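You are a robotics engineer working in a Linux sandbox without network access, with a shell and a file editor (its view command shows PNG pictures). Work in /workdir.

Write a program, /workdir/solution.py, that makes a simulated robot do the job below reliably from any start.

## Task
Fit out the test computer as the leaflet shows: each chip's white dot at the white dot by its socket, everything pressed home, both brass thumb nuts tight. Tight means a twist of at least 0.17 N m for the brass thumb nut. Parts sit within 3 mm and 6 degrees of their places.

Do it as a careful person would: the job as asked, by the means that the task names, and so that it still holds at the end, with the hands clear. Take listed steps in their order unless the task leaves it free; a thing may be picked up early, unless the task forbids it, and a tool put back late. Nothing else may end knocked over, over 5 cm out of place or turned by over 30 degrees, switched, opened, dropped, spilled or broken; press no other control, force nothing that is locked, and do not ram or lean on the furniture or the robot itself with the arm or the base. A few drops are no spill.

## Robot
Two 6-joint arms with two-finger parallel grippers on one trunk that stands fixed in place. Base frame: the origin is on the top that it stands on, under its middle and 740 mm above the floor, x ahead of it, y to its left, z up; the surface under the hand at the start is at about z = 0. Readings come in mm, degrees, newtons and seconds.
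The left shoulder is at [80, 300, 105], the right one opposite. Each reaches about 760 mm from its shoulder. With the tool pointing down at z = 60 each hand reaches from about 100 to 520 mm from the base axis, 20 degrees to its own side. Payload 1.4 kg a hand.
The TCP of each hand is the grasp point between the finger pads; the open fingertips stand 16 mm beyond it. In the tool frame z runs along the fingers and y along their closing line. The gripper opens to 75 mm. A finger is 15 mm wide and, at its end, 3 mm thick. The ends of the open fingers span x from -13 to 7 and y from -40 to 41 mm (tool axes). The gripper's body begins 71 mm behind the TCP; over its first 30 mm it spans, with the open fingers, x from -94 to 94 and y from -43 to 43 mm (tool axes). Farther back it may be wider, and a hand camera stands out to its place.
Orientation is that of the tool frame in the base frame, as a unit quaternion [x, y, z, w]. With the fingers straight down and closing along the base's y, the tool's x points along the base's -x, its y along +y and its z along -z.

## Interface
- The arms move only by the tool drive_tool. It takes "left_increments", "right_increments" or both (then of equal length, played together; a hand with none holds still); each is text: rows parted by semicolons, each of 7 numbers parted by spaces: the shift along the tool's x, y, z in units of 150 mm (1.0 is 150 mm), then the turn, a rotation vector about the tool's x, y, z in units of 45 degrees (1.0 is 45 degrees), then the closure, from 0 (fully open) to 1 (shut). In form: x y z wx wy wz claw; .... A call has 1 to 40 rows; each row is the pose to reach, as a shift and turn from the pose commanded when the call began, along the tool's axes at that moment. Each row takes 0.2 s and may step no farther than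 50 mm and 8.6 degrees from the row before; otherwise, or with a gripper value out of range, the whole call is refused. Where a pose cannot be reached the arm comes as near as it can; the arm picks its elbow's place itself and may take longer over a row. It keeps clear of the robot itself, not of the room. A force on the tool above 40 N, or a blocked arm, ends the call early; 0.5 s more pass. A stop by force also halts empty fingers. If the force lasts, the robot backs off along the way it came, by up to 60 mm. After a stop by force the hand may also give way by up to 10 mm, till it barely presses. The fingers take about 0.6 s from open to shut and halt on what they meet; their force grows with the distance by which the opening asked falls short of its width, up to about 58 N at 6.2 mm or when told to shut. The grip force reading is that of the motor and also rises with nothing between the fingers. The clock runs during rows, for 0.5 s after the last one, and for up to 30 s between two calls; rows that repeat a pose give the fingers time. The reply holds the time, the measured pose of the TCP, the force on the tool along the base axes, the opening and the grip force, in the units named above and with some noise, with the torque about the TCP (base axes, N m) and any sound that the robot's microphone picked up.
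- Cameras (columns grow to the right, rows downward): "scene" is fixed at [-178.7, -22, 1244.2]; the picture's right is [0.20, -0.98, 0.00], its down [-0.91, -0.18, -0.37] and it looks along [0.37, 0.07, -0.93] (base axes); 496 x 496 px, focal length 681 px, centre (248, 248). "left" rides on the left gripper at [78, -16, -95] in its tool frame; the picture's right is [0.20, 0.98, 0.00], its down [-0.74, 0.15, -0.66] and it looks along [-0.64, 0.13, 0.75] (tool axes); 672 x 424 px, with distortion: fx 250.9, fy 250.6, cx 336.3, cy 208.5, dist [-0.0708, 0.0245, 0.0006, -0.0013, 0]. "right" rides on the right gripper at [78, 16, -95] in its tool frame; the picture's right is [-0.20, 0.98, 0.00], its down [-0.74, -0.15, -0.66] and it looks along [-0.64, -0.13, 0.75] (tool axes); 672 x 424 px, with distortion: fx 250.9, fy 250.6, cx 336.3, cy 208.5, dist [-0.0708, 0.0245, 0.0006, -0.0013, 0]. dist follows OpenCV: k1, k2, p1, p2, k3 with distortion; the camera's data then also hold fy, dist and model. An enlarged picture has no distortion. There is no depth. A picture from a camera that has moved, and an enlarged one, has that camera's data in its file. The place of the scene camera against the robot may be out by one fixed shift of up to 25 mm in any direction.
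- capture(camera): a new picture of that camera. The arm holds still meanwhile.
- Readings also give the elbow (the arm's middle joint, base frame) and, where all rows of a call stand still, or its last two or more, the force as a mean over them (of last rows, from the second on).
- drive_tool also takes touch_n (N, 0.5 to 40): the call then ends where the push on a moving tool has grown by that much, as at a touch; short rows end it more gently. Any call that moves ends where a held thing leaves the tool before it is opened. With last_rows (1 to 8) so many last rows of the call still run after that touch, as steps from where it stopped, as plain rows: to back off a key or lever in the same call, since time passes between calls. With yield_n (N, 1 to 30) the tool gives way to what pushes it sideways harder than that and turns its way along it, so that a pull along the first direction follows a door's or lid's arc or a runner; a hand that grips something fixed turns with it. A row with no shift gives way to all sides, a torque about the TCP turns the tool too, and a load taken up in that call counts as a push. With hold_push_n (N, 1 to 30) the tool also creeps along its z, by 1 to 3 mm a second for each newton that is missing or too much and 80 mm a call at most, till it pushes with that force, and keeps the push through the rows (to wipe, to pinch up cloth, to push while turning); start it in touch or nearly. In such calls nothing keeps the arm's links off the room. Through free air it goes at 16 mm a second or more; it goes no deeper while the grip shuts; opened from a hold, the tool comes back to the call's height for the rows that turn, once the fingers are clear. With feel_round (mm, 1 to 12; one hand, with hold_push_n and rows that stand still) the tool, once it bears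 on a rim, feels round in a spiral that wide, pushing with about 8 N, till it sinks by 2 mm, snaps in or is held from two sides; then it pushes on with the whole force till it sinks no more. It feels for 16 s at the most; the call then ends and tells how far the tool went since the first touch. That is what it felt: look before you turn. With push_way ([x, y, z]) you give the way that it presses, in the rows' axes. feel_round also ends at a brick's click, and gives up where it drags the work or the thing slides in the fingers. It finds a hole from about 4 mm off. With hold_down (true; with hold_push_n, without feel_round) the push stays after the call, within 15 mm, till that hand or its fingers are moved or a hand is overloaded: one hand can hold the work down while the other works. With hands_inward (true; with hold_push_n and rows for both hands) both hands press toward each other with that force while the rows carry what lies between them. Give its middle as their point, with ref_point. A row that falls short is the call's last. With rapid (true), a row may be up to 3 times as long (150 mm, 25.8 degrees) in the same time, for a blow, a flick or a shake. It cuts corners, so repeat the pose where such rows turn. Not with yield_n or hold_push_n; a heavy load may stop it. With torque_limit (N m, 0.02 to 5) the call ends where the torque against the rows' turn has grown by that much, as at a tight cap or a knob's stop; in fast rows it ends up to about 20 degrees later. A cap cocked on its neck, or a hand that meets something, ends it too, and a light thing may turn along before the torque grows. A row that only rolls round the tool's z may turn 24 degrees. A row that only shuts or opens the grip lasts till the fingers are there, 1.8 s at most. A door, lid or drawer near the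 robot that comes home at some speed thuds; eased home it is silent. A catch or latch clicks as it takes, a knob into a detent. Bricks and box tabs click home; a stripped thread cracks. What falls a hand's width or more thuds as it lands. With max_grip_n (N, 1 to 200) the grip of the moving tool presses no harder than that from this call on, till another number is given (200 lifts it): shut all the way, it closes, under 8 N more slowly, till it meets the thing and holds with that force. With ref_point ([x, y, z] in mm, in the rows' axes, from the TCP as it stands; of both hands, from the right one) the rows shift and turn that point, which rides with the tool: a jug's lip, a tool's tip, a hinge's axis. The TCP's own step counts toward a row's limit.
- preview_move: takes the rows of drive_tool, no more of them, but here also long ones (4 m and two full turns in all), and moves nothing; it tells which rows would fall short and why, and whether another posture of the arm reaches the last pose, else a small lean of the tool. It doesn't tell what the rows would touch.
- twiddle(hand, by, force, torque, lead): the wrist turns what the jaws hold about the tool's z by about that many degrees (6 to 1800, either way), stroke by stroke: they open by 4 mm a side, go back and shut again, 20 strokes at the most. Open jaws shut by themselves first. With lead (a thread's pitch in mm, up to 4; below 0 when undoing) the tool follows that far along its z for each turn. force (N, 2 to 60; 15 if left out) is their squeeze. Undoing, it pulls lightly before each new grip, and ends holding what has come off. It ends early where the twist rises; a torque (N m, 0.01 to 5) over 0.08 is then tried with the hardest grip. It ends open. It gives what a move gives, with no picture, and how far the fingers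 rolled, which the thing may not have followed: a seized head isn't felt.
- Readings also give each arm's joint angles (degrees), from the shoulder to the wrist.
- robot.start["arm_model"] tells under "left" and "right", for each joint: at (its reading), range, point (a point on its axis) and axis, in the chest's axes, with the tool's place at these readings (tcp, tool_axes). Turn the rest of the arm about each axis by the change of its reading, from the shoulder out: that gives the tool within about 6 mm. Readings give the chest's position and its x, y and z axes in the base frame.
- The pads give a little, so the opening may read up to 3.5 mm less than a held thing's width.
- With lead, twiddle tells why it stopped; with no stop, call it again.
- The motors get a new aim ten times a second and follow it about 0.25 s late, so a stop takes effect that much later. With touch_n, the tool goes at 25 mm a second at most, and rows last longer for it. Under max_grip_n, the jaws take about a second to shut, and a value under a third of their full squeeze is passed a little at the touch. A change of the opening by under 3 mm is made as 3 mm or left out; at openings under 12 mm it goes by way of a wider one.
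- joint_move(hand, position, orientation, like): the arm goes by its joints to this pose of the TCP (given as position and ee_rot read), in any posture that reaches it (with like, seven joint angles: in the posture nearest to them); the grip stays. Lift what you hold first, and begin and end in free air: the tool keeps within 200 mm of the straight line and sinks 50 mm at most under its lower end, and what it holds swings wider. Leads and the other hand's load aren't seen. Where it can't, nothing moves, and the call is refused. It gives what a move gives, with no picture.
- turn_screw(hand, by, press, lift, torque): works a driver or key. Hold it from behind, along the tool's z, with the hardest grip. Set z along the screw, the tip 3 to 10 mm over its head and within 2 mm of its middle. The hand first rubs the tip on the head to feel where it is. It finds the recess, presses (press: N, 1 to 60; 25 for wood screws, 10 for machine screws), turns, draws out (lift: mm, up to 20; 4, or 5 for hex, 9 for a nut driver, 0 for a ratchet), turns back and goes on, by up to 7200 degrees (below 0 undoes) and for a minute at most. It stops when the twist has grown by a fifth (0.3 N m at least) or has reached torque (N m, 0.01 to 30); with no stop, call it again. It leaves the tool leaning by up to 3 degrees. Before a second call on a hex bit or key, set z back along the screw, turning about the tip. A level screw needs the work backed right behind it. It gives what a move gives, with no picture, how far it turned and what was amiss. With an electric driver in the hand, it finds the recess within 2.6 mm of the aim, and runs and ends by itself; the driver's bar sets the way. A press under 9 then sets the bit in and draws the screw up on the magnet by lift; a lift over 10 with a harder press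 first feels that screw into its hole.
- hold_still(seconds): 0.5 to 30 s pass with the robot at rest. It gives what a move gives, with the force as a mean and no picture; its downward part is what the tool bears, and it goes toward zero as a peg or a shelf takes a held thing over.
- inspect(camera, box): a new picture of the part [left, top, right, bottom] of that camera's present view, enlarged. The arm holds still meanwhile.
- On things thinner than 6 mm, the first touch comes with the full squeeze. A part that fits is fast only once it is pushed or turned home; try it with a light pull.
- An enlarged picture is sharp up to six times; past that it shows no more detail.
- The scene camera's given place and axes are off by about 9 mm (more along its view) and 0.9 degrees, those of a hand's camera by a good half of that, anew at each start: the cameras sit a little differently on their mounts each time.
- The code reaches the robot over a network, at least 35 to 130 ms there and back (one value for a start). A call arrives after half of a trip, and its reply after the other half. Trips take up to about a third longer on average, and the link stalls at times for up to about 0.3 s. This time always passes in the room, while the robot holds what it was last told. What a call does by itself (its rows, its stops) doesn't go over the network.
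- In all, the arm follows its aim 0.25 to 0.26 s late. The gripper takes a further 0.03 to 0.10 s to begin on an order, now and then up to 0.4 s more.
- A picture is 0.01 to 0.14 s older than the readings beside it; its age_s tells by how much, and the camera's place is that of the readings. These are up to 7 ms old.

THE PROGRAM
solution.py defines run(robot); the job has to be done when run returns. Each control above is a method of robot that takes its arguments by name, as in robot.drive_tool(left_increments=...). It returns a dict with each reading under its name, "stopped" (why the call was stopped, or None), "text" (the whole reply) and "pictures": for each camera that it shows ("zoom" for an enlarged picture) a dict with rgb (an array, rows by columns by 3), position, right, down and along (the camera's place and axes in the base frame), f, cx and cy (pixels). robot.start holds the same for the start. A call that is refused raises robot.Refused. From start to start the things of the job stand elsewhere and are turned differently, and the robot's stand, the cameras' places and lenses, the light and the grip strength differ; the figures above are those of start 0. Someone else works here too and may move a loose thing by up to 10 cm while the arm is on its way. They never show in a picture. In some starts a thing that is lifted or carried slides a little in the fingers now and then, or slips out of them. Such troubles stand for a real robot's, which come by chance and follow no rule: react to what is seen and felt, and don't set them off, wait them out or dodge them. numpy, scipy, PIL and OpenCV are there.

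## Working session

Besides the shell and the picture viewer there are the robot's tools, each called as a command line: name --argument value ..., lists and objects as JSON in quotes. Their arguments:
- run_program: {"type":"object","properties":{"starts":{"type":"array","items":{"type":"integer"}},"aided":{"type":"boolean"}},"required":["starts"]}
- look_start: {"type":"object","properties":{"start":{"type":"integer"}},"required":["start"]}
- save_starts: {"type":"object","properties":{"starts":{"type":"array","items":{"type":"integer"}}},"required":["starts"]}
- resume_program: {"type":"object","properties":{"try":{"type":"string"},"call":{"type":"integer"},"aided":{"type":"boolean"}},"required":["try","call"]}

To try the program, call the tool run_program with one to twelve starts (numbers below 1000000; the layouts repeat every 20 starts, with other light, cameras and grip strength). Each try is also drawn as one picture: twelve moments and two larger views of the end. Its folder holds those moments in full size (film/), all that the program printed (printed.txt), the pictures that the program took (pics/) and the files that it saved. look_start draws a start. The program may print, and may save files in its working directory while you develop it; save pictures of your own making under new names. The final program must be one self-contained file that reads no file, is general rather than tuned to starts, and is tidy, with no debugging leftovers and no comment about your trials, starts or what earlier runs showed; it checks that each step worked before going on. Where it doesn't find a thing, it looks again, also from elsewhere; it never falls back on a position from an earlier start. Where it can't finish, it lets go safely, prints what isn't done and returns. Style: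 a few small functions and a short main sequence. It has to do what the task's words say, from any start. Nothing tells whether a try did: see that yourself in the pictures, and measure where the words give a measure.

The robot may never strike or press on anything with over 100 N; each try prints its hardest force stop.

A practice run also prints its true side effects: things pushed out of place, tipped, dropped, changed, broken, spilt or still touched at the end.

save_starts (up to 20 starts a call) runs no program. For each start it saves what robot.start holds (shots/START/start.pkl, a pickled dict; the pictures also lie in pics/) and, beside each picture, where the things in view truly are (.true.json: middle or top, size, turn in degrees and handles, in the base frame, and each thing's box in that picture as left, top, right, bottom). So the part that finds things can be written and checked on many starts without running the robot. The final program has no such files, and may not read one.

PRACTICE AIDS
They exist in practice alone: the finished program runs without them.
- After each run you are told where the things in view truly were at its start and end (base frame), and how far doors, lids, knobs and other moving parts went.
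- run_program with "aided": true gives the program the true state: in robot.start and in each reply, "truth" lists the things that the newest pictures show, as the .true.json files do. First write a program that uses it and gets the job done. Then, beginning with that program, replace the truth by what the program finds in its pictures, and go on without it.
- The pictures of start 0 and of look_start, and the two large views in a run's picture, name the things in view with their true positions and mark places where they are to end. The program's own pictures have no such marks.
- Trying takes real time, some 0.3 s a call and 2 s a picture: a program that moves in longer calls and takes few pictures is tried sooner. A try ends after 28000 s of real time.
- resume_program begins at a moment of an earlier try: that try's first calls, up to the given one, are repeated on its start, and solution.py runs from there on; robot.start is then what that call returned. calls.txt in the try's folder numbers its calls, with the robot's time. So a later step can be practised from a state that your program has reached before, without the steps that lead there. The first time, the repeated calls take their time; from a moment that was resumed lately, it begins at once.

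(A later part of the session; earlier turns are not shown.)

```bash
cd /workdir; cat src/a_geom.py src/b_models.py src/d_arm.py
```

```text
"""Fits out the test computer: chips, fuses, heat sink, memory, cards, clamp bar and thumb nuts.

Every thing is a small set of coloured convex solids. Poses are found by laying the edges of these
solids over a picture; the same fits calibrate the arms and steer each part into its seat.
Lengths are in mm; poses are 4 x 4 matrices in the base frame, with the table top at z = 0.
"""
import contextlib
import functools
import itertools
from collections import Counter
from dataclasses import dataclass

import cv2
import numpy as np
from numpy.linalg import inv, norm
from scipy.optimize import least_squares
from scipy.spatial import ConvexHull
from scipy.spatial.transform import Rotation


# ---------------------------------------------------------------- poses

def pose(at=(0, 0, 0), turn=(0, 0, 0)):
    """The pose with this origin, turned by this rotation vector (degrees)."""
    matrix = np.eye(4)
    matrix[:3, :3] = cv2.Rodrigues(np.radians(np.array(turn, float)))[0]
    matrix[:3, 3] = at
    return matrix


def flat(x, y, z=0.0, yaw=0.0):
    return pose((x, y, z), (0, 0, yaw))


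def turn_of(matrix):
    return Rotation.from_matrix(matrix[:3, :3]).as_rotvec(degrees=True)


def heading(vector):
    return np.degrees(np.arctan2(vector[1], vector[0]))


def carry(matrix, points):
    return np.asarray(points, float) @ matrix[:3, :3].T + matrix[:3, 3]


def between(a, b, share):
    step = inv(a) @ b
    return a @ pose(share * step[:3, 3], share * turn_of(step))


def raised(matrix, height):
    return flat(0, 0, height) @ matrix


def gap(a, b):
    """Shift and turn from pose a to pose b, along the base axes."""
    return np.r_[b[:3, 3] - a[:3, 3], turn_of(b @ inv(a))]


def nudged(matrix, step):
    """The pose shifted and turned about its own origin, along the base axes."""
    moved = pose(turn=step[3:]) @ matrix
    moved[:3, 3] = matrix[:3, 3] + step[:3]
    return moved


# ---------------------------------------------------------------- shapes

def box(x, y, low, high, length, width, paint):
    return np.array([(x + i * length / 2, y + j * width / 2, z)
                     for i in (-1, 1) for j in (-1, 1) for z in (low, high)]), paint


def drum(x, y, low, high, across, paint, sides=16):
    angles = np.arange(sides) * 2 * np.pi / sides
    return np.array([(x + across / 2 * np.cos(a), y + across / 2 * np.sin(a), z)
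                     for a in angles for z in (low, high)]), paint


class Shape:
    """Convex solids, held as their planes and as points along their edges."""

    def __init__(self, solids, spacing=1.0):
        self.corners = [corners for corners, _ in solids]
        self.paints = np.array([paint for _, paint in solids], float)
        self.bounds = np.array([(c.min(0), c.max(0)) for c in self.corners])
        self.planes, samples = [], []
        for index, corners in enumerate(self.corners):
            hull = ConvexHull(corners)
            self.planes.append(np.unique(hull.equations.round(5), axis=0))
            for facet, side in np.argwhere(hull.neighbors > np.arange(len(hull.neighbors))[:, None]):
                one, other = hull.equations[[facet, hull.neighbors[facet, side]]]
                if one[:3] @ other[:3] < 0.9999:
                    a, b = corners[np.delete(hull.simplices[facet], side)]
                    count = int(norm(b - a) / spacing + 0.6)
                    samples += [np.r_[a + (b - a) * (k + 0.5) / count, (b - a) / norm(b - a), one, other, index]
                                for k in range(count)]
        samples = np.random.default_rng(0).permutation(samples)
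        self.points, self.tangents, self.faces = samples[:, :3], samples[:, 3:6], samples[:, 6:14].reshape(-1, 2, 4)
        self.owner = samples[:, 14].astype(int)


def skin(solids, spacing):
    """Points all over these solids, about that far apart."""
    points = []
    for corners, _ in solids:
        for a, b, c in corners[ConvexHull(corners).simplices]:
            count = int(2 * max(norm(b - a), norm(c - a), norm(c - b)) / spacing) + 1
            points += [a + ((b - a) * i + (c - a) * j) / count for i in range(count + 1) for j in range(count + 1 - i)]
    points = np.array(points)
    return points[np.unique(np.rint(points / spacing), axis=0, return_index=True)[1]]


@dataclass(eq=False)
class Thing:
    shape: Shape
    pose: np.ndarray


# A paint is red, green, blue and shine. Shiny faces may look light or dark; vague ones give no edges.
TABLE, GREEN, BLACK, WHITE = (200, 190, 160, 0), (45, 125, 80, 0), (50, 50, 52, 0), (230, 228, 220, 0)
GREY, SLATE, MAUVE, PLUM = (165, 168, 172, 0), (85, 92, 105, 0), (108, 102, 106, 0), (108, 68, 96, 0)
RED, YELLOW, BLUE, VIOLET = (180, 50, 45, 0), (205, 165, 45, 0), (54, 78, 145, 0), (145, 60, 165, 0)
BRASS, STEEL, VAGUE = (170, 125, 40, 1), (170, 170, 168, 1), (np.nan, np.nan, np.nan, 0)

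PCB = 13.6
SOCKETS = [(-88, -38, 53), (-16, -38, 53), (46, -38, 38), (97, -38, 38), (-92, -78, 33)]
POSTS = [(-55, 95), (-55, -3)]
BOARD = Shape(
    [box(0, 0, 12, PCB, 246, 202, GREEN), box(0, 0, 0, 8, 254, 210, SLATE)]
    + [box(x, y, PCB, 18.7, length, 19.4, BLACK) for x, y, length in SOCKETS]
    + [drum(x - length / 2 - 3.8, y, PCB, PCB + 0.1, 5.2, WHITE) for x, y, length in SOCKETS]
    + [box(x, -76, PCB, 23, 22, 8, BLACK) for x in (-26, 16)]
    + [box(68, 14 + 24 * k, PCB, 21.5, 92.3, 7.6, WHITE) for k in range(4)]
    + [box(-55, 20 + 26 * k, PCB, 25.4, 78, 9, BLACK) for k in range(3)]
    + [box(-8, 20 + 26 * k, PCB, PCB + 0.1, 10, 8, colour) for k, colour in enumerate((BLUE, YELLOW, RED))]
    + [box(x, y, PCB, 16, 19, 6, BLACK) for x, y in
       ((-100, -12), (-18, -14), (14, -14), (52, -14), (92, -14), (56, -66), (56, -80))]
    + [drum(x, y, PCB, 25, 8, BLUE) for x, y in ((88, -68), (102, -68), (95, -82))]
    + [drum(*post, PCB, 86, 10, (120, 115, 35, 1), 6) for post in POSTS]
    + [drum(*post, 86, 101, 5.8, STEEL) for post in POSTS], 1.2)

WALL, LEAFLET, NEIGHBOUR = -420, 203, 385
ROOM = Shape([box(WALL - 200, 0, -1, 900, 400, 1600, WHITE), box(NEIGHBOUR + 300, 30, 0, 55, 600, 400, WHITE)]
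             + [box(0, LEAFLET + 200 + 10 * k, 0, 19 * (k + 1), 440, 400, WHITE) for k in range(15)], 100)
STANDS = Shape([drum(0, 0, 0, 90, 96, BLACK), drum(0, 0, 0, 900, 56, BLACK)] + [box(58, y, 0, 3, 72, 200, BLACK) for y in (-300, 300)]
               + [drum(60, y, 0, 140, 84, BLACK) for y in (-300, 300)], 100)

# Cuts through a finger, from its tip up: z, front and back x, inner y, outer y at the front and at the back.
FINGER_CUTS = [(16, 7, -5.1, 0, 2.9, 2.3), (-10.6, 6.8, -28.4, 0.8, 7.7, 2.3),
               (-49.9, 6.8, -63.9, 3.3, 24, 24), (-60, 5.1, -97, 4.7, 24.1, 24.1)]


def finger(side):
    cuts = [[(front, side * inner, z), (back, side * inner, z), (front, side * thick, z), (back, side * thin, z)]
            for z, front, back, inner, thick, thin in FINGER_CUTS]
    return [(np.array(low + high), BLACK) for low, high in zip(cuts, cuts[1:])]


PALM = [box(-42, 0, -100, -66, 106, 92, VAGUE)]
WRIST = [drum(-44, 0, -170, -100, 60, BLACK, 8), box(40, 0, -126, -112, 110, 44, BLACK), box(86, 0, -127, -94, 32, 56, BLACK)]
FINGERS = {side: Shape(finger(side)) for side in (-1, 1)}
PALM_SHAPE = Shape([box(-42, 0, -100, -57, 112, 140, VAGUE)], 20)
CLUTTER = Shape([box(0, -60, 0, 28, 800, 520, GREY), box(255, 30, 0, 78, 210, 260, GREY)], 100)

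TRAY = Shape([box(0, 4, 0, 6, 123, 201, GREY)] + [box(0, -71 + 45 * k, 6, 14, 120, 12.4, BLACK) for k in range(3)]
             + [box(x, 63, 6, 13, 22, 7, GREY) for x in (-28, 28)], 1.5)
RACK = Shape([box(0, 0, 0, 6, 124, 223, GREY)] + [box(0, -95 + 28 * k, 6, 15, 96, 8, GREY) for k in range(4)]
             + [box(0, 25 + 34 * k, 6, 21, 108, 10, GREY) for k in range(3)], 1.5)


@dataclass(eq=False)
class Kind:
    """A kind of part, standing on z = 0; it is gripped across y."""
    name: str
    solids: list
    bite: float             # height of the fingertips when it is gripped
    depth: float = 0.0      # how far it sinks into its seat
    offsets: tuple = (0,)   # where along x it may be gripped
    turns: tuple = (0,)     # the ways round it may go
    push: float = 0.0       # the force that takes it home
    home: float = 1.0       # how far it may then seem to stand out

    def __post_init__(self):
        self.shape, self.skin = Shape(self.solids, 0.7), skin(self.solids, 2.5)
        self.height = self.shape.bounds[:, 1, 2].max()
        gripped = self.shape.bounds[self.shape.bounds[:, 1, 2] > self.bite, :, :2].reshape(-1, 2)
        (self.length, self.width), self.middle = np.ptp(gripped, axis=0), (gripped.min(0) + gripped.max(0)) / 2


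def chip(name, length, top, paint, *marks):
    solids = [box(0, 0, 2.5, top, length, 13.7, paint), drum(3.4 - length / 2, 0, top, top + 0.05, 5.2, WHITE), *marks]
    pins = [box(0, y, 0, 6, length - 1.5, 1, VAGUE) for y in (-7.4, 7.4)]
    return Kind(name, solids + pins, 3.8, 2.5, (0, -length / 5, length / 5), push=18)


def card(name, paint):
    chips = [box(x, -2.1, z - 4.4, z + 4.4, length, 2.6, VAGUE)
             for x, z, length in ((-26, 39, 34), (21, 39, 19), (-30, 23, 19), (-2, 23, 19), (28, 23, 24))]
    solids = [box(0, 0, 7.2, 68, 100, 1.6, paint), box(0, 0, 0, 7.2, 68, 1.6, VAGUE)]
    return Kind(name, solids + chips, 50, 7.2, (0, -15, 15, -30, 30), push=26)


def rounded(length, width, radius, height, paint):
    corners = [drum(i * (length / 2 - radius), j * (width / 2 - radius), 0, height, 2 * radius, paint)[0] for i in (-1, 1) for j in (-1, 1)]
    return np.concatenate(corners), paint


PROCESSOR, VIDEO = chip("processor", 50.6, 7.6, BLACK), chip("video chip", 50.6, 7.6, PLUM)
ROM = chip("ROM", 35.3, 7.6, MAUVE, drum(-4.1, 0, 7.6, 7.65, 7.5, (165, 180, 190, 0)))
CLOCK = chip("clock chip", 30.2, 12.6, BLUE)
CHIPS = PROCESSOR, VIDEO, ROM, CLOCK
FUSE = Kind("fuse", [box(0, 0, 6.4, 16.7, 4.1, 18, VIOLET), box(0, 0, 16.7, 18.7, 5.1, 19.1, VIOLET)]
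            + [box(0, y, 0, 6.4, 0.7, 5.4, STEEL) for y in (-4.9, 4.9)], 15, 6.4, turns=(0, 180), push=20)
FUSE_HEAD = flat(0, 0, 17.7)
LIE = pose((0, 0, 2.55), (0, -87.2, 0)) @ inv(FUSE_HEAD)
LYING_FUSE = Kind("fuse", [(carry(LIE, corners), paint) for corners, paint in FUSE.solids], 0.3)
SINK = Kind("heat sink", [box(0, 0, 3.7, 4.9, 53.7, 19, STEEL), box(0, 0, 0, 3.7, 53.8, 19.1, VAGUE)]
            + [box(0, 3.52 * (k - 2.5), 4.9, 12.9, 53.7, 1.4, STEEL) for k in range(6)], 3, 1.6, (0, -10, 10), (0, 180), 18)
MEMORY = Kind("memory module", [box(0, 0, 5.2, 24.5, 89, 1.3, GREEN), box(0, 0, 0, 5.2, 74, 1.3, VAGUE)]
              + [box(10.64 * (k - 3.5), -1.9, 9.4, 22.4, 7.5, 2.5, BLACK) for k in range(8)], 11, 5.2, (0, -15, 15), push=22)
CARDS = card("red card", RED), card("yellow card", YELLOW), card("blue card", BLUE)
BAR = Kind("clamp bar", [rounded(118, 18, 4, 7.8, BLACK)] + [drum(x, 0, 7.8, 7.85, 7, (90, 85, 70, 1)) for x in (-49, 49)],
           1.5, 15, (0, -15, 15), (0, 180), home=4)
NUT = Kind("thumb nut", [drum(0, 0, 4.7, 13, 22.4, BRASS, 24), drum(0, 0, 0, 4.7, 11.4, BRASS), drum(0, 0, 13, 13.05, 6.4, (60, 45, 20, 1))],
           4.5, 7, turns=tuple(range(0, 360, 20)))

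# What goes where on the board, in the leaflet's order.
SEATS = ([(kind, flat(x, y, 16.2)) for kind, (x, y, _) in zip((PROCESSOR, VIDEO, ROM, ROM, CLOCK), SOCKETS)]
         + [(FUSE, flat(x, -76, 16.3, 90)) for x in (-26, 16)] + [(SINK, flat(-16, -38, 22.3))]
         + [(MEMORY, flat(68, 14 + 24 * k, 16.3)) for k in (3, 2, 1, 0)]
         + [(kind, flat(-55, 72 - 26 * k, 18.2)) for k, kind in enumerate(CARDS)]
         + [(BAR, flat(-55, 46, 86.4, 90))] + [(NUT, flat(*post, 94.2)) for post in POSTS])

# Where parts may stand in the holders.
STRIPS = [flat(x, -71 + 45 * k, 11.5, turn) for k in range(3) for x in (-36, -12, 12, 36) for turn in (0, 180)]
MEMORY_SLOTS = [pose((0, -95 + 28 * k, 7.5), (2, 0, 0)) for k in range(4)]
CARD_SLOTS = [pose((0, 25 + 34 * k, 7.5), (1.5, 0, 0)) for k in range(3)]
STOCK = {TRAY: list(itertools.product(CHIPS, STRIPS)),
         RACK: [*itertools.product([MEMORY], MEMORY_SLOTS), *itertools.product(CARDS, CARD_SLOTS)]}
PLAY = {TRAY: (5, 0.5, 0.1, 0.2, 0.2, 1), RACK: (0.7, 0.3, 0.1, 1, 0.1, 0.3)}
COVER = {TRAY: Shape([box(x, y, 14, 19, length, 16, VAGUE) for x, y, length in ((-40, -71, 36), (33, -71, 50), (-34, -26, 36), (34, -26, 30), (-8, 19, 50))], 20),
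         RACK: Shape([(carry(slot, kind.shape.corners[0]), VAGUE) for kind, slot in STOCK[RACK]], 20)}


@dataclass(eq=False)
class Part:
    kind: Kind
    pose: np.ndarray
    holder: Thing = None            # tray or rack, or the board once it is seated
    seen_from: np.ndarray = None    # the camera's place, as long as it has been seen from there only
    in_hand: np.ndarray = None
    grip: np.ndarray = None         # the tool's pose on it when it was last let go

    @property
    def shape(self):
        return self.kind.shape


# ---------------------------------------------------------------- the arms

class Trouble(Exception):
    """A step did not work."""


class Lost(Trouble):
    """A thing is not where it was thought to be."""

    def __init__(self, thing):
        super().__init__(f"the {thing.kind.name if isinstance(thing, Part) else 'board, tray or rack'} is not where it was")
        self.thing = thing


SHOULDER, UPPER_ARM, FOREARM, ELBOW_BEND, WRIST_DROP, HAND = (20, 105), 264.0, 252.3, 13.72, 73.9, (44.05, 0, 166.1)
JOINTS = [0, 1, 3, 4, 5, 6]
OPENING = 75.0
FRICTION = np.array([0.17, 0.33, 0.25, 0.25, 0.3, 0.2])
STIFFNESS = np.array([85, 85, 85, 10, 10, 10]) * 1e3


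def reachable(joints):
    if np.isnan(joints).any():
        raise Trouble("a place is out of reach")
    return joints


class Arm:
    """An arm with its hand camera. Poses that go in and out are true ones, as far as it is calibrated."""

    def __init__(self, robot, side):
        self.robot, self.side = robot, side
        model = robot.start["arm_model"][side]
        self.foot = complex(*model["point"][0][:2])
        self.limits = np.array(model["range"])[JOINTS]
        self.offsets, self.camera_error, self.calibrated = np.zeros(6), np.eye(4), False
        self.opening, self.held, self.lag, self.tint, self.drift = OPENING, None, np.zeros(6), 1.0, np.eye(4)
        self.read(robot.start)
        self.told = self.forward(self.joints)
        self.lens = Picture(robot.start["pictures"][side])
        self.nominal_mount = inv(self.told) @ self.lens.pose

    def links(self, joints):
        """Elbow, wrist, centre of the hand's joints and the motor beside it, for each set of joint angles."""
        swing, upper, fore, pitch = np.radians(np.moveaxis(joints, -1, 0)[:4])
        spans = [UPPER_ARM * np.exp(1j * upper), FOREARM * np.exp(1j * (upper + fore - np.radians(ELBOW_BEND))),
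                 WRIST_DROP * np.exp(1j * (upper + fore + pitch)), -65j * np.exp(1j * (upper + fore + pitch))]
        plane = SHOULDER[1] + 1j * SHOULDER[0] + np.cumsum(spans, 0)
        ground = self.foot + plane.imag * np.exp(-1j * swing)
        return np.stack([ground.real, ground.imag, plane.real], -1)

    def forward(self, joints):
        q = np.reshape(joints, (-1, 6))
        turn = (Rotation.from_euler("ZY", np.c_[-q[:, 0], q[:, 1:4].sum(1)], degrees=True)
                * Rotation.from_euler("XZ", np.c_[90 - q[:, 4], -q[:, 5]], degrees=True))
        tools = np.tile(np.eye(4), (len(q), 1, 1))
        tools[:, :3, :3], tools[:, :3, 3] = turn.as_matrix(), self.links(q)[2] + turn.apply(HAND)
        return tools.reshape(np.shape(joints)[:-1] + (4, 4))

    def inverse(self, tools):
        """Joint angles for each tool pose; NaN where it is too far away."""
        t = np.reshape(tools, (-1, 4, 4))
        centre = t[:, :3, 3] - t[:, :3, :3] @ HAND
        ground = centre[:, 0] + 1j * centre[:, 1] - self.foot
        turn = Rotation.from_rotvec(np.outer(-np.angle(ground), (0, 0, 1))) * Rotation.from_matrix(t[:, :3, :3])
        pitch, yaw, roll = turn.as_euler("YXZ").T
        pitch %= 2 * np.pi
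        span = centre[:, 2] - SHOULDER[1] + 1j * (abs(ground) - SHOULDER[0]) - WRIST_DROP * np.exp(1j * pitch)
        with np.errstate(invalid="ignore"):
            bend = np.arccos((abs(span) ** 2 - UPPER_ARM ** 2 - FOREARM ** 2) / (2 * UPPER_ARM * FOREARM))
            upper = np.angle(span / (UPPER_ARM + FOREARM * np.exp(1j * bend)))
        q = np.degrees([-np.angle(ground), upper, bend, pitch - upper - bend, -yaw, -roll]).T
        return (q + (0, 0, ELBOW_BEND, -ELBOW_BEND, 90, 0)).reshape(np.shape(tools)[:-2] + (6,))

    def slack(self, joints):
        """Degrees left to the nearest limit, for true joint angles."""
        read = joints - self.offsets
        left = np.minimum(read - self.limits[:, 0], self.limits[:, 1] - read).min(-1)
        return np.nan_to_num(np.minimum(left, joints[..., 2] - 2 * ELBOW_BEND), nan=-90)

    @property
    def tool(self):
        return self.drift @ self.forward(self.joints + self.offsets)

    def aim(self, tool):
        """What the motors read when the tool truly has this pose, near the present one."""
        return reachable(self.inverse(inv(self.drift) @ tool)) - self.offsets

    @property
    def mount(self):
        return self.nominal_mount @ self.camera_error

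    def read(self, reply):
        tool = pose(reply[f"{self.side}_position"], Rotation.from_quat(reply[f"{self.side}_ee_rot"]).as_rotvec(degrees=True))
        self.joints, self.width = self.inverse(tool), reply[f"{self.side}_grip_width"]
        self.force, self.reply = np.array(reply[f"{self.side}_force"]), reply
        self.twist = reply[f"{self.side}_wrist_torque"][2]

    def drive(self, path, **options):
        """Plays a path of joint angles, as the motors read them. Tells whether it ran to its end."""
        tools = self.forward(np.array(path))
        for first in range(0, len(tools), 40):
            steps = inv(self.told) @ tools[first:first + 40]
            rows = [np.r_[step[:3, 3] / 150, turn_of(step) / 45, 1 - self.opening / OPENING] for step in steps]
            text = ";".join(" ".join(f"{value:.5f}" for value in row) for row in rows)
            self.read(self.robot.drive_tool(**{f"{self.side}_increments": text}, **options))
            self.told = self.told @ steps[-1]
            if self.reply["stopped"] or "out of reach" in self.reply["text"]:
                self.told = self.forward(self.joints)
                return False
        return True

    def sweep(self, stops, stride=35.0):
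        """Rows that go by the joints from the present command through these stops, with a pause at each."""
        path = [self.inverse(self.told)]
        for stop in stops:
            for count in itertools.count(1):
                rows = np.linspace(path[-1], stop, count + 1)
                tools = self.forward(rows)
                turns = Rotation.from_matrix((inv(tools[:-1]) @ tools[1:])[:, :3, :3]).magnitude()
                if norm(np.diff(tools[:, :3, 3], axis=0), axis=1).max() < stride and np.degrees(turns.max()) < 7.5:
                    break
            path += [*rows[1:], stop]
        return path[1:]

    def slide(self, shift, stride=4.0):
        """Moves the command in a straight line by this shift."""
        count = int(norm(shift) / stride) + 1
        line = [pose(np.multiply(shift, k / count)) @ self.told for k in [*range(1, count + 1), count]]
        return self.drive(reachable(self.inverse(line)))

    def strain(self, joints, force, point):
        """By how much each joint has to be told beyond its place to push down with this force at this point of the tool."""
        heights = (self.forward(joints + self.offsets + np.r_[np.zeros((1, 6)), 1e-3 * np.eye(6)]) @ np.r_[point, 1])[:, 2]
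        return np.degrees(np.degrees((heights[0] - heights[1:]) / 1e-3) * force / STIFFNESS)

    def follow(self, tools, force=0):
        """Goes through these poses, which lie near the present one and near each other, bearing down with this force."""
        stops = [stop + self.lag + self.strain(stop, force, (0, 0, 10)) for stop in self.aim(np.array(tools))]
        return self.drive(self.sweep(stops[:1], 4) + [*stops[1:], stops[-1]])

    def press(self, force, point):
        """Pushes straight down at this point of the tool, and eases off again."""
        rest = self.inverse(self.told)
        self.drive(self.sweep([rest + self.strain(self.joints, force, point)], 4))
        self.drive(self.sweep([rest], 10))

    def grip(self, opening, force=200):
        self.opening = float(np.clip(opening, 0, OPENING))
        self.drive([self.inverse(self.told)] * 6, max_grip_n=force)

    def settle(self, tool, points=((0, 0, 16),), within=0.6, tries=5, rise=5):
        """Comes down onto a pose, again and again till these points of the tool are within so much of their places.

        Each joint always arrives from the same side, so that its friction can be made up for."""
        goal = self.aim(tool)
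        lifted = self.aim(raised(tool, rise)) - goal
        side = np.where(lifted > (0.05, 0.2, 0.05, 0.05, 0.05, 0.05), 1, -1)
        run_up = side * np.maximum(abs(lifted), 2 * FRICTION + (0.2, 0.6, 0.4, 0.3, 0.2, 0.2))
        for attempt in range(tries):
            aim = goal + self.lag - side * FRICTION
            if not self.drive(self.sweep([aim + run_up]) + [aim + run_up * share for share in (0.6, 0.3, 0.1, 0, 0)]):
                raise Trouble("the hand met something")
            self.lag = np.clip(self.lag + 0.6 * (goal - self.joints), -1.5, 1.5)
            miss = carry(self.tool, points) - carry(tool, points)
            if norm(miss * (1, 1, 0.4), axis=1).max() < within * (1 + 0.1 * attempt):
                return

    def look(self, points):
        """An enlarged picture of these points."""
        self.lens.pose = self.tool @ self.mount
        return self.true_view(self.robot.inspect(camera=self.side, box=self.lens.frame(points))["pictures"]["zoom"])

    def true_view(self, data):
        picture = Picture(data, self.tint)
        picture.pose = self.tool @ inv(self.forward(self.joints)) @ picture.given @ self.camera_error
        return picture

    def fingers(self, tool):
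        return [Thing(FINGERS[side], tool @ flat(0, side * max(0.495 * self.width - 0.08, 0))) for side in (-1, 1)]

    def hand(self, picture):
        tool = picture.pose @ inv(self.mount)
        return self.fingers(tool) + [Thing(PALM_SHAPE, tool)]
```

```bash
cd /workdir; cat src/e_plan.py src/f_cell.py
```

```text
# ---------------------------------------------------------------- keeping clear

MARGINS = np.array([1, 4, 12, 42])
MAP_CORNER, MAP_SIZE = np.array([-300, -700]), (1100, 1700)
TUCKED = (-20, 85, 70)
PARKED = np.array([0, *TUCKED, 90, 0.0])
TIP_SKIN = {side: skin(finger(side)[:1], 2) for side in (-1, 1)}
FINGER_SKIN = {side: skin(finger(side)[1:], 7) for side in (-1, 1)}
BODY_SKIN = skin(PALM + WRIST, 8)


class Relief:
    """The height of whatever stands on the table, widened by each of the margins."""

    def __init__(self, things):
        solids = [carry(thing.pose, corners) for thing in things for corners in thing.shape.corners]
        heights = np.zeros(MAP_SIZE, np.float32)
        for corners in sorted(solids, key=lambda corners: corners[:, 2].max()):
            outline = cv2.convexHull(np.rint(16 * (corners[:, :2] - MAP_CORNER)[:, ::-1]).astype(np.int32))
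            cv2.fillConvexPoly(heights, outline, corners[:, 2].max(), shift=4)
        self.maps = np.array([cv2.dilate(heights, np.ones((2 * m - 1,) * 2, np.uint8)) + m - 1 for m in MARGINS])

    def intrusion(self, points, level):
        """How deep the deepest of each set of points lies within the margin of that level."""
        x, y = np.moveaxis(np.clip(np.rint(points[..., :2] - MAP_CORNER).astype(int), 0, np.subtract(MAP_SIZE, 1)), -1, 0)
        return np.maximum(self.maps[level, x, y] - points[..., 2], 0).max(-1)


def distance(points, a, b):
    """From the nearest of each set of points to the line from a to b."""
    share = np.clip(((points - a) * (b - a)).sum(-1) / ((b - a) ** 2).sum(-1), 0, 1)
    return norm(points - a - share[..., None] * (b - a), axis=-1).min(-1)


def intrusion(arm, joints, relief, opening, load=None, wide=False):
    """For each set of true joint angles: how deep hand, load or arm reach into the relief, or into the room
    that is kept round this arm's base and round the other arm, which is parked."""
    tools, (elbow, wrist, centre, motor) = arm.forward(joints), arm.links(joints)
    tips, rest = (np.concatenate([part[side] + (0, side * opening / 2, 0) for side in (-1, 1)]) for part in (TIP_SKIN, FINGER_SKIN))
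    fine = tips if load is None else np.r_[tips, load]
    depth = 0
    for points, level in ((fine, 0), (np.r_[rest, BODY_SKIN], 1)):
        placed = points @ tools[:, :3, :3].transpose(0, 2, 1) + tools[:, None, :3, 3]
        depth = np.maximum(depth, relief.intrusion(placed, np.where(wide, 2, level)[..., None]))
    hand, bones = placed[:, ::3], np.stack([*np.linspace(elbow, wrist, 5), centre, motor], 1)
    foot, hip = np.array([(arm.foot.real, arm.foot.imag, z) for z in (0, SHOULDER[1])])
    depths = [depth, relief.intrusion(bones, 3), 78 - distance(hand, foot, hip), 50 - distance(hand, hip, elbow[:, None])]
    other = np.array([foot, hip, *arm.links(PARKED)[:3], *carry(arm.forward(PARKED), [(40, 0, -100), (0, 0, 0)])]) * (1, -1, 1)
    for a, b in zip(other, other[1:]):
        depths += [78 - distance(hand[:, ::4], a, b), 120 - distance(bones, a, b)]
    return np.max(depths, 0)


def above(arm, joints, height):
    """The posture that lifts the tool by this height, as nearly as the joints allow."""
    higher = arm.inverse(raised(arm.forward(joints), height))
    if np.isnan(higher).any():
        higher = joints - (0, height / 8, 0, 0, 0, 0)
    return np.clip(higher, arm.limits[:, 0] + arm.offsets + 2, arm.limits[:, 1] + arm.offsets - 2)


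def detours(arm, joints):
    """Ways out from a posture, each a list of stops: straight up, then folded back, swung aside or tucked in high."""
    ways = []
    for higher in [joints] + [above(arm, joints, height) for height in (25, 60, 110)]:
        ways += [[higher], [higher, higher - (0, 12, 0, 0, 0, 0)], [higher, np.r_[joints[0], TUCKED, joints[4:]]]]
    aside = [[higher, higher + (swing, 0, 0, 0, 0, 0), np.r_[joints[0] + swing, TUCKED, joints[4:]]] for swing in (-25, 25)]
    return ways + aside + [[higher, np.r_[joints[0], TUCKED, 90, 0]]]


def route(arm, goal, relief, load=None):
    """Stops, as true joint angles, on a clear way to the goal."""
    start = arm.joints + arm.offsets
    ends = arm.forward(np.array([start, goal]))[:, :3, 3]

    @functools.cache
    def fault(a, b):
        joints = np.linspace(a, b, int(abs(np.subtract(b, a) * (1, 1, 1, 0.6, 0.5, 0.4)).max() / 1.5) + 2)
        away = norm(arm.forward(joints)[:, None, :3, 3] - ends, axis=2).min(1)
        return np.minimum(intrusion(arm, joints, relief, max(arm.width, arm.opening), load, away > 45), 4)[away > 6].sum()

    ways = [[start, *out, *back[::-1], goal] for out in detours(arm, start) for back in detours(arm, goal)]
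    least, best = 8 + 8 * min(intrusion(arm, start[None], relief, arm.width, load, True)[0], 4), None
    for way in sorted(ways, key=lambda way: abs(np.diff(way, axis=0))[:, :4].max(1).sum()):
        legs = [(tuple(a), tuple(b)) for a, b in zip(way, way[1:]) if abs(b - a).max() > 1e-6]
        if all(total < least for total in itertools.accumulate(fault(*leg) for leg in legs)):
            least, best = sum(fault(*leg) for leg in legs), [np.array(b) for _, b in legs]
            if least == 0:
                break
    if best is None:
        raise Trouble("there is no clear way")
    return best or [goal]


def viewpoints(arm, target, distances, relief):
    """True joint angles from which the camera sees the target above the fingers, and how steeply it then looks."""
    sight = arm.mount[:3, :3] @ (0, -0.25, 1)
    sight /= norm(sight)
    tools, steepness = [], []
    for bearing, dip, bank, distance in itertools.product(range(0, 360, 20), (40, 55, 70, 85), (-20, 0, 20), distances):
        tool = flat(0, 0, 0, bearing) @ pose(turn=(bank, 0, 0)) @ pose(turn=(0, 180 + dip - 63, 0))
        tool[:3, 3] = target - tool[:3, :3] @ (arm.mount[:3, 3] + distance * sight)
        tools.append(tool)
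        steepness.append(-tool[2, :3] @ sight)
    joints = arm.inverse(np.array(tools))
    rows = np.flatnonzero(arm.slack(joints) > 4)
    rows = rows[intrusion(arm, joints[rows], relief, OPENING, wide=True) == 0] if len(rows) else rows
    return joints[rows], np.array(steepness)[rows]


# ---------------------------------------------------------------- the cell

def corners_of(thing, margin=0.0):
    low, high = thing.shape.bounds[:, 0].min(0) - margin, thing.shape.bounds[:, 1].max(0) + margin
    return carry(thing.pose, list(itertools.product(*zip(low, high))))


def within(part, thing, margin):
    """Which points of the part lie in the box round the thing, widened by this margin."""
    points, bounds = carry(inv(thing.pose) @ part.pose, part.kind.skin), thing.shape.bounds
    return np.all((points > bounds[:, 0].min(0) - margin) & (points < bounds[:, 1].max(0) + margin), axis=1)


def table_tint(picture, board):
    """The colour cast of a picture, from the table round the board."""
    around = [(u, v, 0) for u in range(-380, 381, 20) for v in range(-300, 191, 20) if abs(u) > 135 or abs(v) > 115]
    pixels = picture.pixels(carry(board, around))
    colours = picture.sample(pixels[None])[0][picture.holds(pixels)]
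    like = likeness(colours, TABLE)
    tint = np.median(np.exp(colours[like >= np.median(like)]) - DARK, axis=0) / TABLE[:3]
    return tint / tint.mean()


def find_board(picture, others, middle, span, doubt):
    """The board's pose as this picture has it, and the score of that."""
    best = 0.0, None
    for _, place in itertools.islice(spot(picture, BOARD, flat(*middle, 0, -90), span, 4, 30), 3):
        found = fit(picture, [Thing(BOARD, place)], others, doubt, tries=10, enough=0.65)
        best = max(best, (found.score, found.motion @ place), key=lambda pair: pair[0])
        if best[0] > 0.6:
            break
    return best


class Cell:
    """The two arms and all that is known of the things on the table."""

    def __init__(self, robot):
        self.robot, self.arms = robot, [Arm(robot, side) for side in ("left", "right")]
        self.board, self.holders, self.parts, self.sightings = Thing(BOARD, None), [], [], []
        self.searched, self.active, self.setbacks, self.chance = set(), self.arms[0], 0, np.random.default_rng(0)
        self.scene, self.bound_for = Picture(robot.start["pictures"]["scene"]), None

    def things(self, *without):
        return [thing for thing in [self.board, *self.holders, *self.parts] if thing.pose is not None and thing not in without]

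    def relief(self, *without):
        """What the arms have to keep clear of, with room for tray and rack as long as they have not been found."""
        fixed = [Thing(ROOM, self.board.pose), Thing(STANDS, np.eye(4))] + [Thing(CLUTTER, self.board.pose)] * (len(self.holders) < 2)
        return Relief(self.things(self.active.held, *without) + fixed)

    def shift(self, thing, motion):
        """Moves a thing on the table, with the parts that are in it, by the level share of this motion."""
        moved = motion @ thing.pose
        motion = flat(*moved[:2, 3], thing.pose[2, 3], heading(motion[:, 0])) @ pose(-thing.pose[:3, 3])
        for part in self.contents(thing):
            part.pose, part.seen_from = motion @ part.pose, None if part.seen_from is None else carry(motion, part.seen_from)
        thing.pose = motion @ thing.pose
        return motion

    def contents(self, thing):
        """The parts that stand in a thing, or lie on or against it."""
        return [part for part in self.parts if part.holder is thing or (
            part.holder is None and part is not thing and part.in_hand is None and within(part, thing, 4).any())]

    def travel(self, arm, joints):
        load = None if arm.held is None else carry(arm.held.in_hand, arm.held.kind.skin)
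        stops = route(arm, reachable(joints), self.relief(), load)
        arm.drift = np.eye(4)
        if not arm.drive(arm.sweep([stop - arm.offsets for stop in stops])):
            raise Trouble("the arm was stopped on its way")

    def try_travel(self, arm, joints):
        with contextlib.suppress(Trouble):
            self.travel(arm, joints)
            return True
        return False

    def look_elsewhere(self, arm, point, distances=(200, 260)):
        """Takes the camera to some other place nearby from which it sees this point."""
        joints, steepness = viewpoints(arm, point, distances, self.relief())
        order = np.argsort(norm(joints - arm.joints, axis=1) / 100 - steepness + self.chance.random(len(joints)))
        any(self.try_travel(arm, joints[k]) for k in order[:3])

    def take_up(self, arm):
        """Gets the other arm out of this one's way."""
        self.park(self.arms[arm is self.arms[0]])
        self.active = arm

    def park(self, arm):
        if abs(arm.joints + arm.offsets - PARKED).max() > 6:
            self.travel(arm, PARKED)

    def calibrate(self, arm):
        """Looks at the board and the fingers in many postures, and solves for joint offsets and camera mount."""
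        self.take_up(arm)
        targets = carry(self.board.pose, [(u, v, PCB) for u, v in ((0, 0), (-60, -30), (60, -30), (40, 40))])
        relief = self.relief()
        views = [viewpoints(arm, target, (190, 250, 330), relief)[0] for target in targets]
        choices, taken, seen = np.concatenate(views), [], 0
        cameras = arm.forward(choices) @ arm.mount
        merit = cameras[:, 2, 3] - 2 * norm(np.cross(cameras[:, :3, 3] - targets[0], cameras[:, :3, :3] @ (0, -0.3, 0.95)), axis=1)
        for _ in range(20):
            taken.append(choices[merit.argmax()])
            merit = norm((choices[:, None] - taken) * (1.5, 1, 1, 1, 1.5, 0.5), axis=2).min(1)
            if not self.try_travel(arm, taken[-1]):
                continue
            if seen < 4:
                arm.grip((OPENING, 45, 20, 60)[seen])
            if self.sight_board(arm, seen):
                seen += 1
                if seen <= 4:
                    self.sight_fingers(arm)
            if seen >= 9:
                arm.calibrated = True
                return
        raise Trouble(f"the {arm.side} camera does not find the board")

    def sight_board(self, arm, seen):
        picture = arm.look(corners_of(self.board, 10 if seen else 150))
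        others = arm.hand(picture) + self.things(self.board)
        if seen:
            doubt = (8, 8, 8, 2, 2, 2) if seen < 4 else (3, 3, 3, 0.8, 0.8, 0.8)
            place = self.board.pose
        else:
            doubt, (_, place) = (3, 3, 3, 1, 1, 1), find_board(picture, others, self.board.pose[:2, 3], 220, (8, 8, 8, 2.5, 2.5, 4))
            if place is None:
                return False
        found = fit(picture, [Thing(BOARD, place)], others, doubt, picture.pose, tries=12, enough=0.65)
        if found.score < 0.5 or found.count < 80:
            return False
        if not seen:
            arm.tint = table_tint(picture, found.motion @ place)
        self.add_sighting(arm, picture, found, place, (0.7, 0.7, 0.7, 0.2, 0.2, 0.2))
        return True

    def sight_fingers(self, arm):
        picture = arm.look(carry(arm.tool, list(itertools.product((7,), (-50, 50), (20, -35)))))
        *fingers, palm = arm.hand(picture)
        found = fit(picture, fingers, [palm] + self.things(), (4, 4, 4, 0.4, 0.4, 0.4), picture.pose, tries=10)
        if found.score > 0.55:
            self.add_sighting(arm, picture, found, palm.pose, (0.1, 0.1, 0.3, 0.02, 0.02, 0.1), False)

    def add_sighting(self, arm, picture, found, place, noise, of_board=True):
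        spread = inv(found.weight + 1e-3 * np.eye(6)) + np.diag(np.square(noise))
        seen = inv(picture.pose) @ found.motion @ place
        self.sightings.append((arm, arm.joints, picture.given, inv(seen), np.linalg.cholesky(inv(spread)).T, of_board))
        self.solve()

    def solve(self):
        """The joint offsets, camera mounts and board pose that suit all sightings best."""
        def misses(values):
            rows = [values[:24] / np.tile([2] * 6 + [4] * 3 + [0.5] * 3, 2)]
            for arm, own in zip(self.arms, values[:24].reshape(2, 12)):
                arm.offsets, arm.camera_error = own[:6], pose(own[6:9], own[9:])
            self.board.pose = flat(*values[24:26], 0, values[26])
            for arm, joints, given, seen, weight, of_board in self.sightings:
                read, true = arm.forward(np.array([joints, joints + arm.offsets]))
                expected = inv(true @ inv(read) @ given @ arm.camera_error) @ self.board.pose if of_board else inv(arm.mount)
                rows.append(weight @ gap(np.eye(4), expected @ seen))
            return np.concatenate(rows)

        now = [np.r_[arm.offsets, gap(np.eye(4), arm.camera_error)] for arm in self.arms]
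        start = np.r_[now[0], now[1], self.board.pose[:2, 3], heading(self.board.pose[:, 0])]
        misses(least_squares(misses, start, loss="soft_l1", f_scale=2, ftol=1e-4, max_nfev=12).x)
```

```bash
cd /workdir; cat src/h_handle.py
```

```text
# ---------------------------------------------------------------- picking and carrying

@functools.cache
def grips(kind, by_ends):
    """Tool poses, in the part's frame, that take it from above by its sides or by its ends; and a cost for each."""
    tools, costs = [], []
    spots = [kind.middle] if by_ends else [(offset, kind.middle[1]) for offset in kind.offsets]
    tilts, bites = (0, -10, 10, -20, 20, -30, 30, -38, -46), (kind.bite, (kind.bite + kind.height) / 2)
    for turn, tilt, (x, y), bite in itertools.product((0, 180), tilts, spots, bites):
        tool = flat(0, 0, 0, turn + 90 * by_ends) @ pose(turn=(0, 180 + tilt, 0))
        pad, tips = carry(tool, (1 - 6 * np.clip(tilt / 25, -1, 1), 0, 16)), carry(tool, [(7, 0, 16), (-5, 0, 16)])
        tools.append(flat(x - pad[0], y - pad[1], bite - tips[:, 2].min()) @ tool)
        costs.append(abs(tilt) / 10 + abs(x) / 8 + 6 * (bite > kind.bite))
    return np.array(tools), np.array(costs)


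def lean(in_fuse):
    """The angle from a fuse's axis to the tool's, about their closing line."""
    return np.degrees(np.arctan2(in_fuse[..., 0, 2], -in_fuse[..., 2, 2]))


def upright(in_fuse):
    """The tool's pose in a fuse's frame once the fuse has been swung in line with it."""
    return FUSE_HEAD @ pose(turn=(0, lean(in_fuse), 0)) @ inv(FUSE_HEAD) @ in_fuse


def hurdle(arm, tools, relief, opening):
    """For each row of tool poses: a cost for nearing joint limits; infinite where one of them can't be taken."""
    joints = arm.inverse(tools)
    slack = arm.slack(joints).min(1)
    cost = np.where(slack > 2, 8 / np.maximum(slack, 2) + np.maximum(60 - joints[:, 0, 2], 0) / 10, np.inf)
    for column in joints.transpose(1, 0, 2):
        rows = np.flatnonzero(np.isfinite(cost))
        if len(rows):
            cost[rows[intrusion(arm, column[rows], relief, opening) > 0.5]] = np.inf
    return cost


@dataclass
class Move:
    """A part's pose, as turned to suit the grip, and the pose to which that arm can carry it."""
    cost: float
    arm: Arm
    part: Part
    start: np.ndarray
    grip: np.ndarray
    width: float
    goal: np.ndarray


def plan(cell, arm, relief, part, goal, kind=None, skew=0):
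    """The best way for this arm to carry a part to a goal: a seat for that kind, else a place on the table.

    The pads may close at a skew to the part's sides; they then turn it till its sides or its ends lie against them."""
    by_ends, middle = skew > 45, flat(*part.kind.middle)
    (puts, costs), way = grips(part.kind, by_ends), [flat(0, 0, height) for height in (0, 12, 24)]
    takes = middle @ flat(0, 0, 0, skew - 90 * by_ends) @ inv(middle) @ puts
    width = abs(flat(0, 0, 0, skew)[:2, 1]) @ (part.kind.length, part.kind.width)
    if width > OPENING - 15:
        costs = costs + np.inf
    starts = [part.pose @ flat(0, 0, 0, turn) for turn in part.kind.turns]
    taking = np.array([hurdle(arm, np.array(way) @ start @ takes[:, None], relief, width + 10) for start in starts])
    if kind:
        way = [flat(0, 0, height) for height in (0, kind.depth + 3, kind.depth + 14)]
        way += [flat(0, 0, kind.depth, -turn) for turn in (50, 100) if kind is NUT]
    if kind is FUSE and part.kind is LYING_FUSE:
        leans = abs(lean(inv(LIE) @ takes))
        puts, costs = np.array([upright(inv(LIE) @ take) for take in takes]), np.where((leans < 90) & (costs < 6), leans / 20, np.inf)
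    goals = [goal @ flat(0, 0, 0, turn) for turn in (kind or part.kind).turns]
    putting = np.array([hurdle(arm, end @ np.array(way) @ puts[:, None], relief, width + 6) for end in goals])
    total = costs + taking.min(0) + 2 * putting.min(0) + 3 * by_ends + abs(skew - 90 * by_ends) / 5
    total += 3 * cell.setbacks * cell.chance.random(len(total))
    best = total.argmin()
    return Move(total[best], arm, part, starts[taking[:, best].argmin()], takes[best], width, goals[putting[:, best].argmin()])


def cheapest(moves):
    return min(moves, key=lambda move: move.cost)


def free_places(cell, *arms):
    """Places on the table with room round them, those that suit these arms best first."""
    points = carry(cell.board.pose, AREA)
    points = points[(cell.relief().intrusion(points[:, None], 3) < MARGINS[3] + 1) & (points[:, 0] > 100)]
    stretch = np.max([abs(abs(points[:, 0] + 1j * points[:, 1] - arm.foot) - 340) for arm in arms], 0)
    return points[np.argsort(stretch)]


def relay(cell, part, relief, kind, seat):
    """A move that takes a part to a place on the table from which it can get to its seat, if there is one."""
    lifts = [(plan(cell, arm, relief, part, raised(part.pose, 12), None, skew).cost, skew, arm)
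             for arm in cell.arms for skew in ((0,) if kind is NUT else (0, 90, -25, 25, 65, 115))]
    for cost, skew, first in sorted(lifts, key=lambda lift: lift[0])[:4]:
        for second in cell.arms if np.isfinite(cost) else []:
            for place in free_places(cell, first, second)[:6]:
                options = [plan(cell, first, relief, part, flat(*place, yaw), None, skew) for yaw in range(0, 360 // len(part.kind.turns), 30)]
                for there in options:
                    if np.isfinite(there.cost):
                        there.cost += plan(cell, second, relief, Part(part.kind, there.goal), seat, kind).cost
                if np.isfinite(cheapest(options).cost):
                    return cheapest(options)


def choose(cell, kind, seat):
    """The move that brings a part of this kind nearer to its seat, and whether it brings it all the way."""
    parts = [part for part in cell.parts if fitted_as(part) is kind and part.holder is not cell.board]
    reliefs = {part: cell.relief(part) for part in [part for part in parts if within(part, Thing(kind.shape, seat), 2).any()] or parts}
    moves = [plan(cell, arm, relief, part, seat, kind) for arm in cell.arms for part, relief in reliefs.items()]
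    if moves and np.isfinite(cheapest(moves).cost):
        return cheapest(moves), True
    for part, relief in reliefs.items() if kind not in (MEMORY, *CARDS) else []:
        if move := relay(cell, part, relief, kind, seat):
            return move, False
    raise Trouble(f"no {kind.name} lies where it can be taken")


def sight(cell, arm, anchor, points, doubt=(2, 2, 2, 0.6, 0.6, 0.6), least=0.45):
    """Looks at these points and learns from the anchor, a thing that stands still, where the tool truly is."""
    if arm.held:
        arm.held.pose = arm.tool @ arm.held.in_hand
        points = [*points, *corners_of(arm.held, 4)]
    picture = arm.look(points)
    body = [anchor] + [part for part in cell.parts if part.holder is anchor is cell.board]
    found = fit(picture, body, arm.hand(picture) + cell.things(*body), doubt, flat(*np.mean(points, 0)), 8, 0.65 if anchor is cell.board else 0.85)
    if found.score < least:
        raise Lost(anchor)
    arm.drift, picture.pose = inv(found.motion) @ arm.drift, inv(found.motion) @ picture.pose
    return picture


def see_part(cell, arm, part, doubt):
    if part.holder is None:
        return sight(cell, arm, part, corners_of(part, 2.5 * doubt), (doubt, doubt, 2, 0.6, 0.6, doubt), 0.4)
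    picture = sight(cell, arm, part.holder, corners_of(part, 15 + 15 * doubt), (doubt, doubt, 2, 0.6, 0.6, doubt / 2))
    play = PLAY[RACK] if part.holder.shape is RACK else (doubt, *PLAY[TRAY][1:])
    found = fit(picture, [part], arm.hand(picture) + cell.things(part), play, tries=6)
    if found.score > 0.35:
        part.pose = found.motion @ part.pose
    elif part.holder.shape is TRAY:
        raise Lost(part)


def between_pads(kind, in_hand):
    """The pose in the hand once the pads have centred and squared the part."""
    axis, squared, centre = in_hand[:3, abs(in_hand[1, :2]).argmax()], np.eye(4), (*kind.middle, kind.bite)
    squared[:3, :3] = Rotation.align_vectors([(0, np.sign(axis[1]), 0)], [axis])[0].as_matrix() @ in_hand[:3, :3]
    squared[:3, 3] = carry(in_hand, centre) * (1, 0, 1) - carry(squared, centre)
    return squared


def see_held(cell, arm, picture):
    """The pose of the held part by this picture, allowing for a slide in the fingers."""
    part = arm.held
    part.pose = arm.tool @ part.in_hand
    others, pads = arm.hand(picture) + cell.things(part), arm.tool @ flat(0, 0, 12)
    firm = fit(picture, [part], others, (0.3, 0.7, 0.3, 1, 0.3, 1), pads, 4)
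    slid = fit(picture, [part], others, (2, 0.7, 2.5, 1, 5, 1), pads, 10, 0.9)
    if slid.score > firm.score + 0.1:
        log("SLID", firm.score, slid.score)
        part.in_hand, firm = inv(arm.tool) @ slid.motion @ part.pose, slid
    part.pose = firm.motion @ part.pose


def pick(cell, move):
    arm, part, grip = move.arm, move.part, move.grip
    part.pose = move.start
    cell.take_up(arm)
    way, relief = np.array([[raised(part.pose @ grip, height) for height in (0, 12, 24)]]), cell.relief(part)
    arm.grip(move.width + next((play - 4 for play in (32, 24) if hurdle(arm, way, relief, move.width + play)[0] < np.inf), 14))
    cell.travel(arm, above(arm, arm.inverse(part.pose @ grip), 60))
    see_part(cell, arm, part, 5)
    if part.holder:
        arm.drift = cell.shift(part.holder, inv(arm.drift)) @ arm.drift
    arm.settle(raised(part.pose @ grip, 12), tries=1)
    with contextlib.suppress(Lost):
        see_part(cell, arm, part, 1)
    arm.settle(raised(part.pose @ grip, 5), within=0.8)
    arm.slide((0, 0, -5), 2)
    with contextlib.suppress(Lost):
        see_part(cell, arm, part, 1)
    if norm(gap(arm.tool, part.pose @ grip)[:3]) > 6:
        raise Trouble(f"the fingers do not get round the {part.kind.name}")
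    arm.grip(0, 50)
    log("gripped", gap(between_pads(part.kind, inv(arm.tool) @ part.pose), inv(grip)), arm.width)
    if not 0.15 * move.width < arm.width < move.width + 3:
        raise Lost(part)
    arm.held, part.holder, part.in_hand = part, None, between_pads(part.kind, inv(arm.tool) @ part.pose)
    arm.slide((0, 0, 24))


def let_go(arm):
    part, arm.held = arm.held, None
    part.pose, part.grip, part.in_hand = arm.tool @ part.in_hand, inv(part.in_hand), None
    arm.grip(arm.width + 12)


def put_down(cell, arm, place):
    part = arm.held
    cell.travel(arm, arm.inverse(raised(place, 14) @ inv(part.in_hand)))
    arm.settle(raised(place, 7) @ inv(part.in_hand), tries=1)
    arm.slide((0, 0, -12), 2)
    let_go(arm)
    part.pose = place
    arm.slide((0, 0, 25))
```

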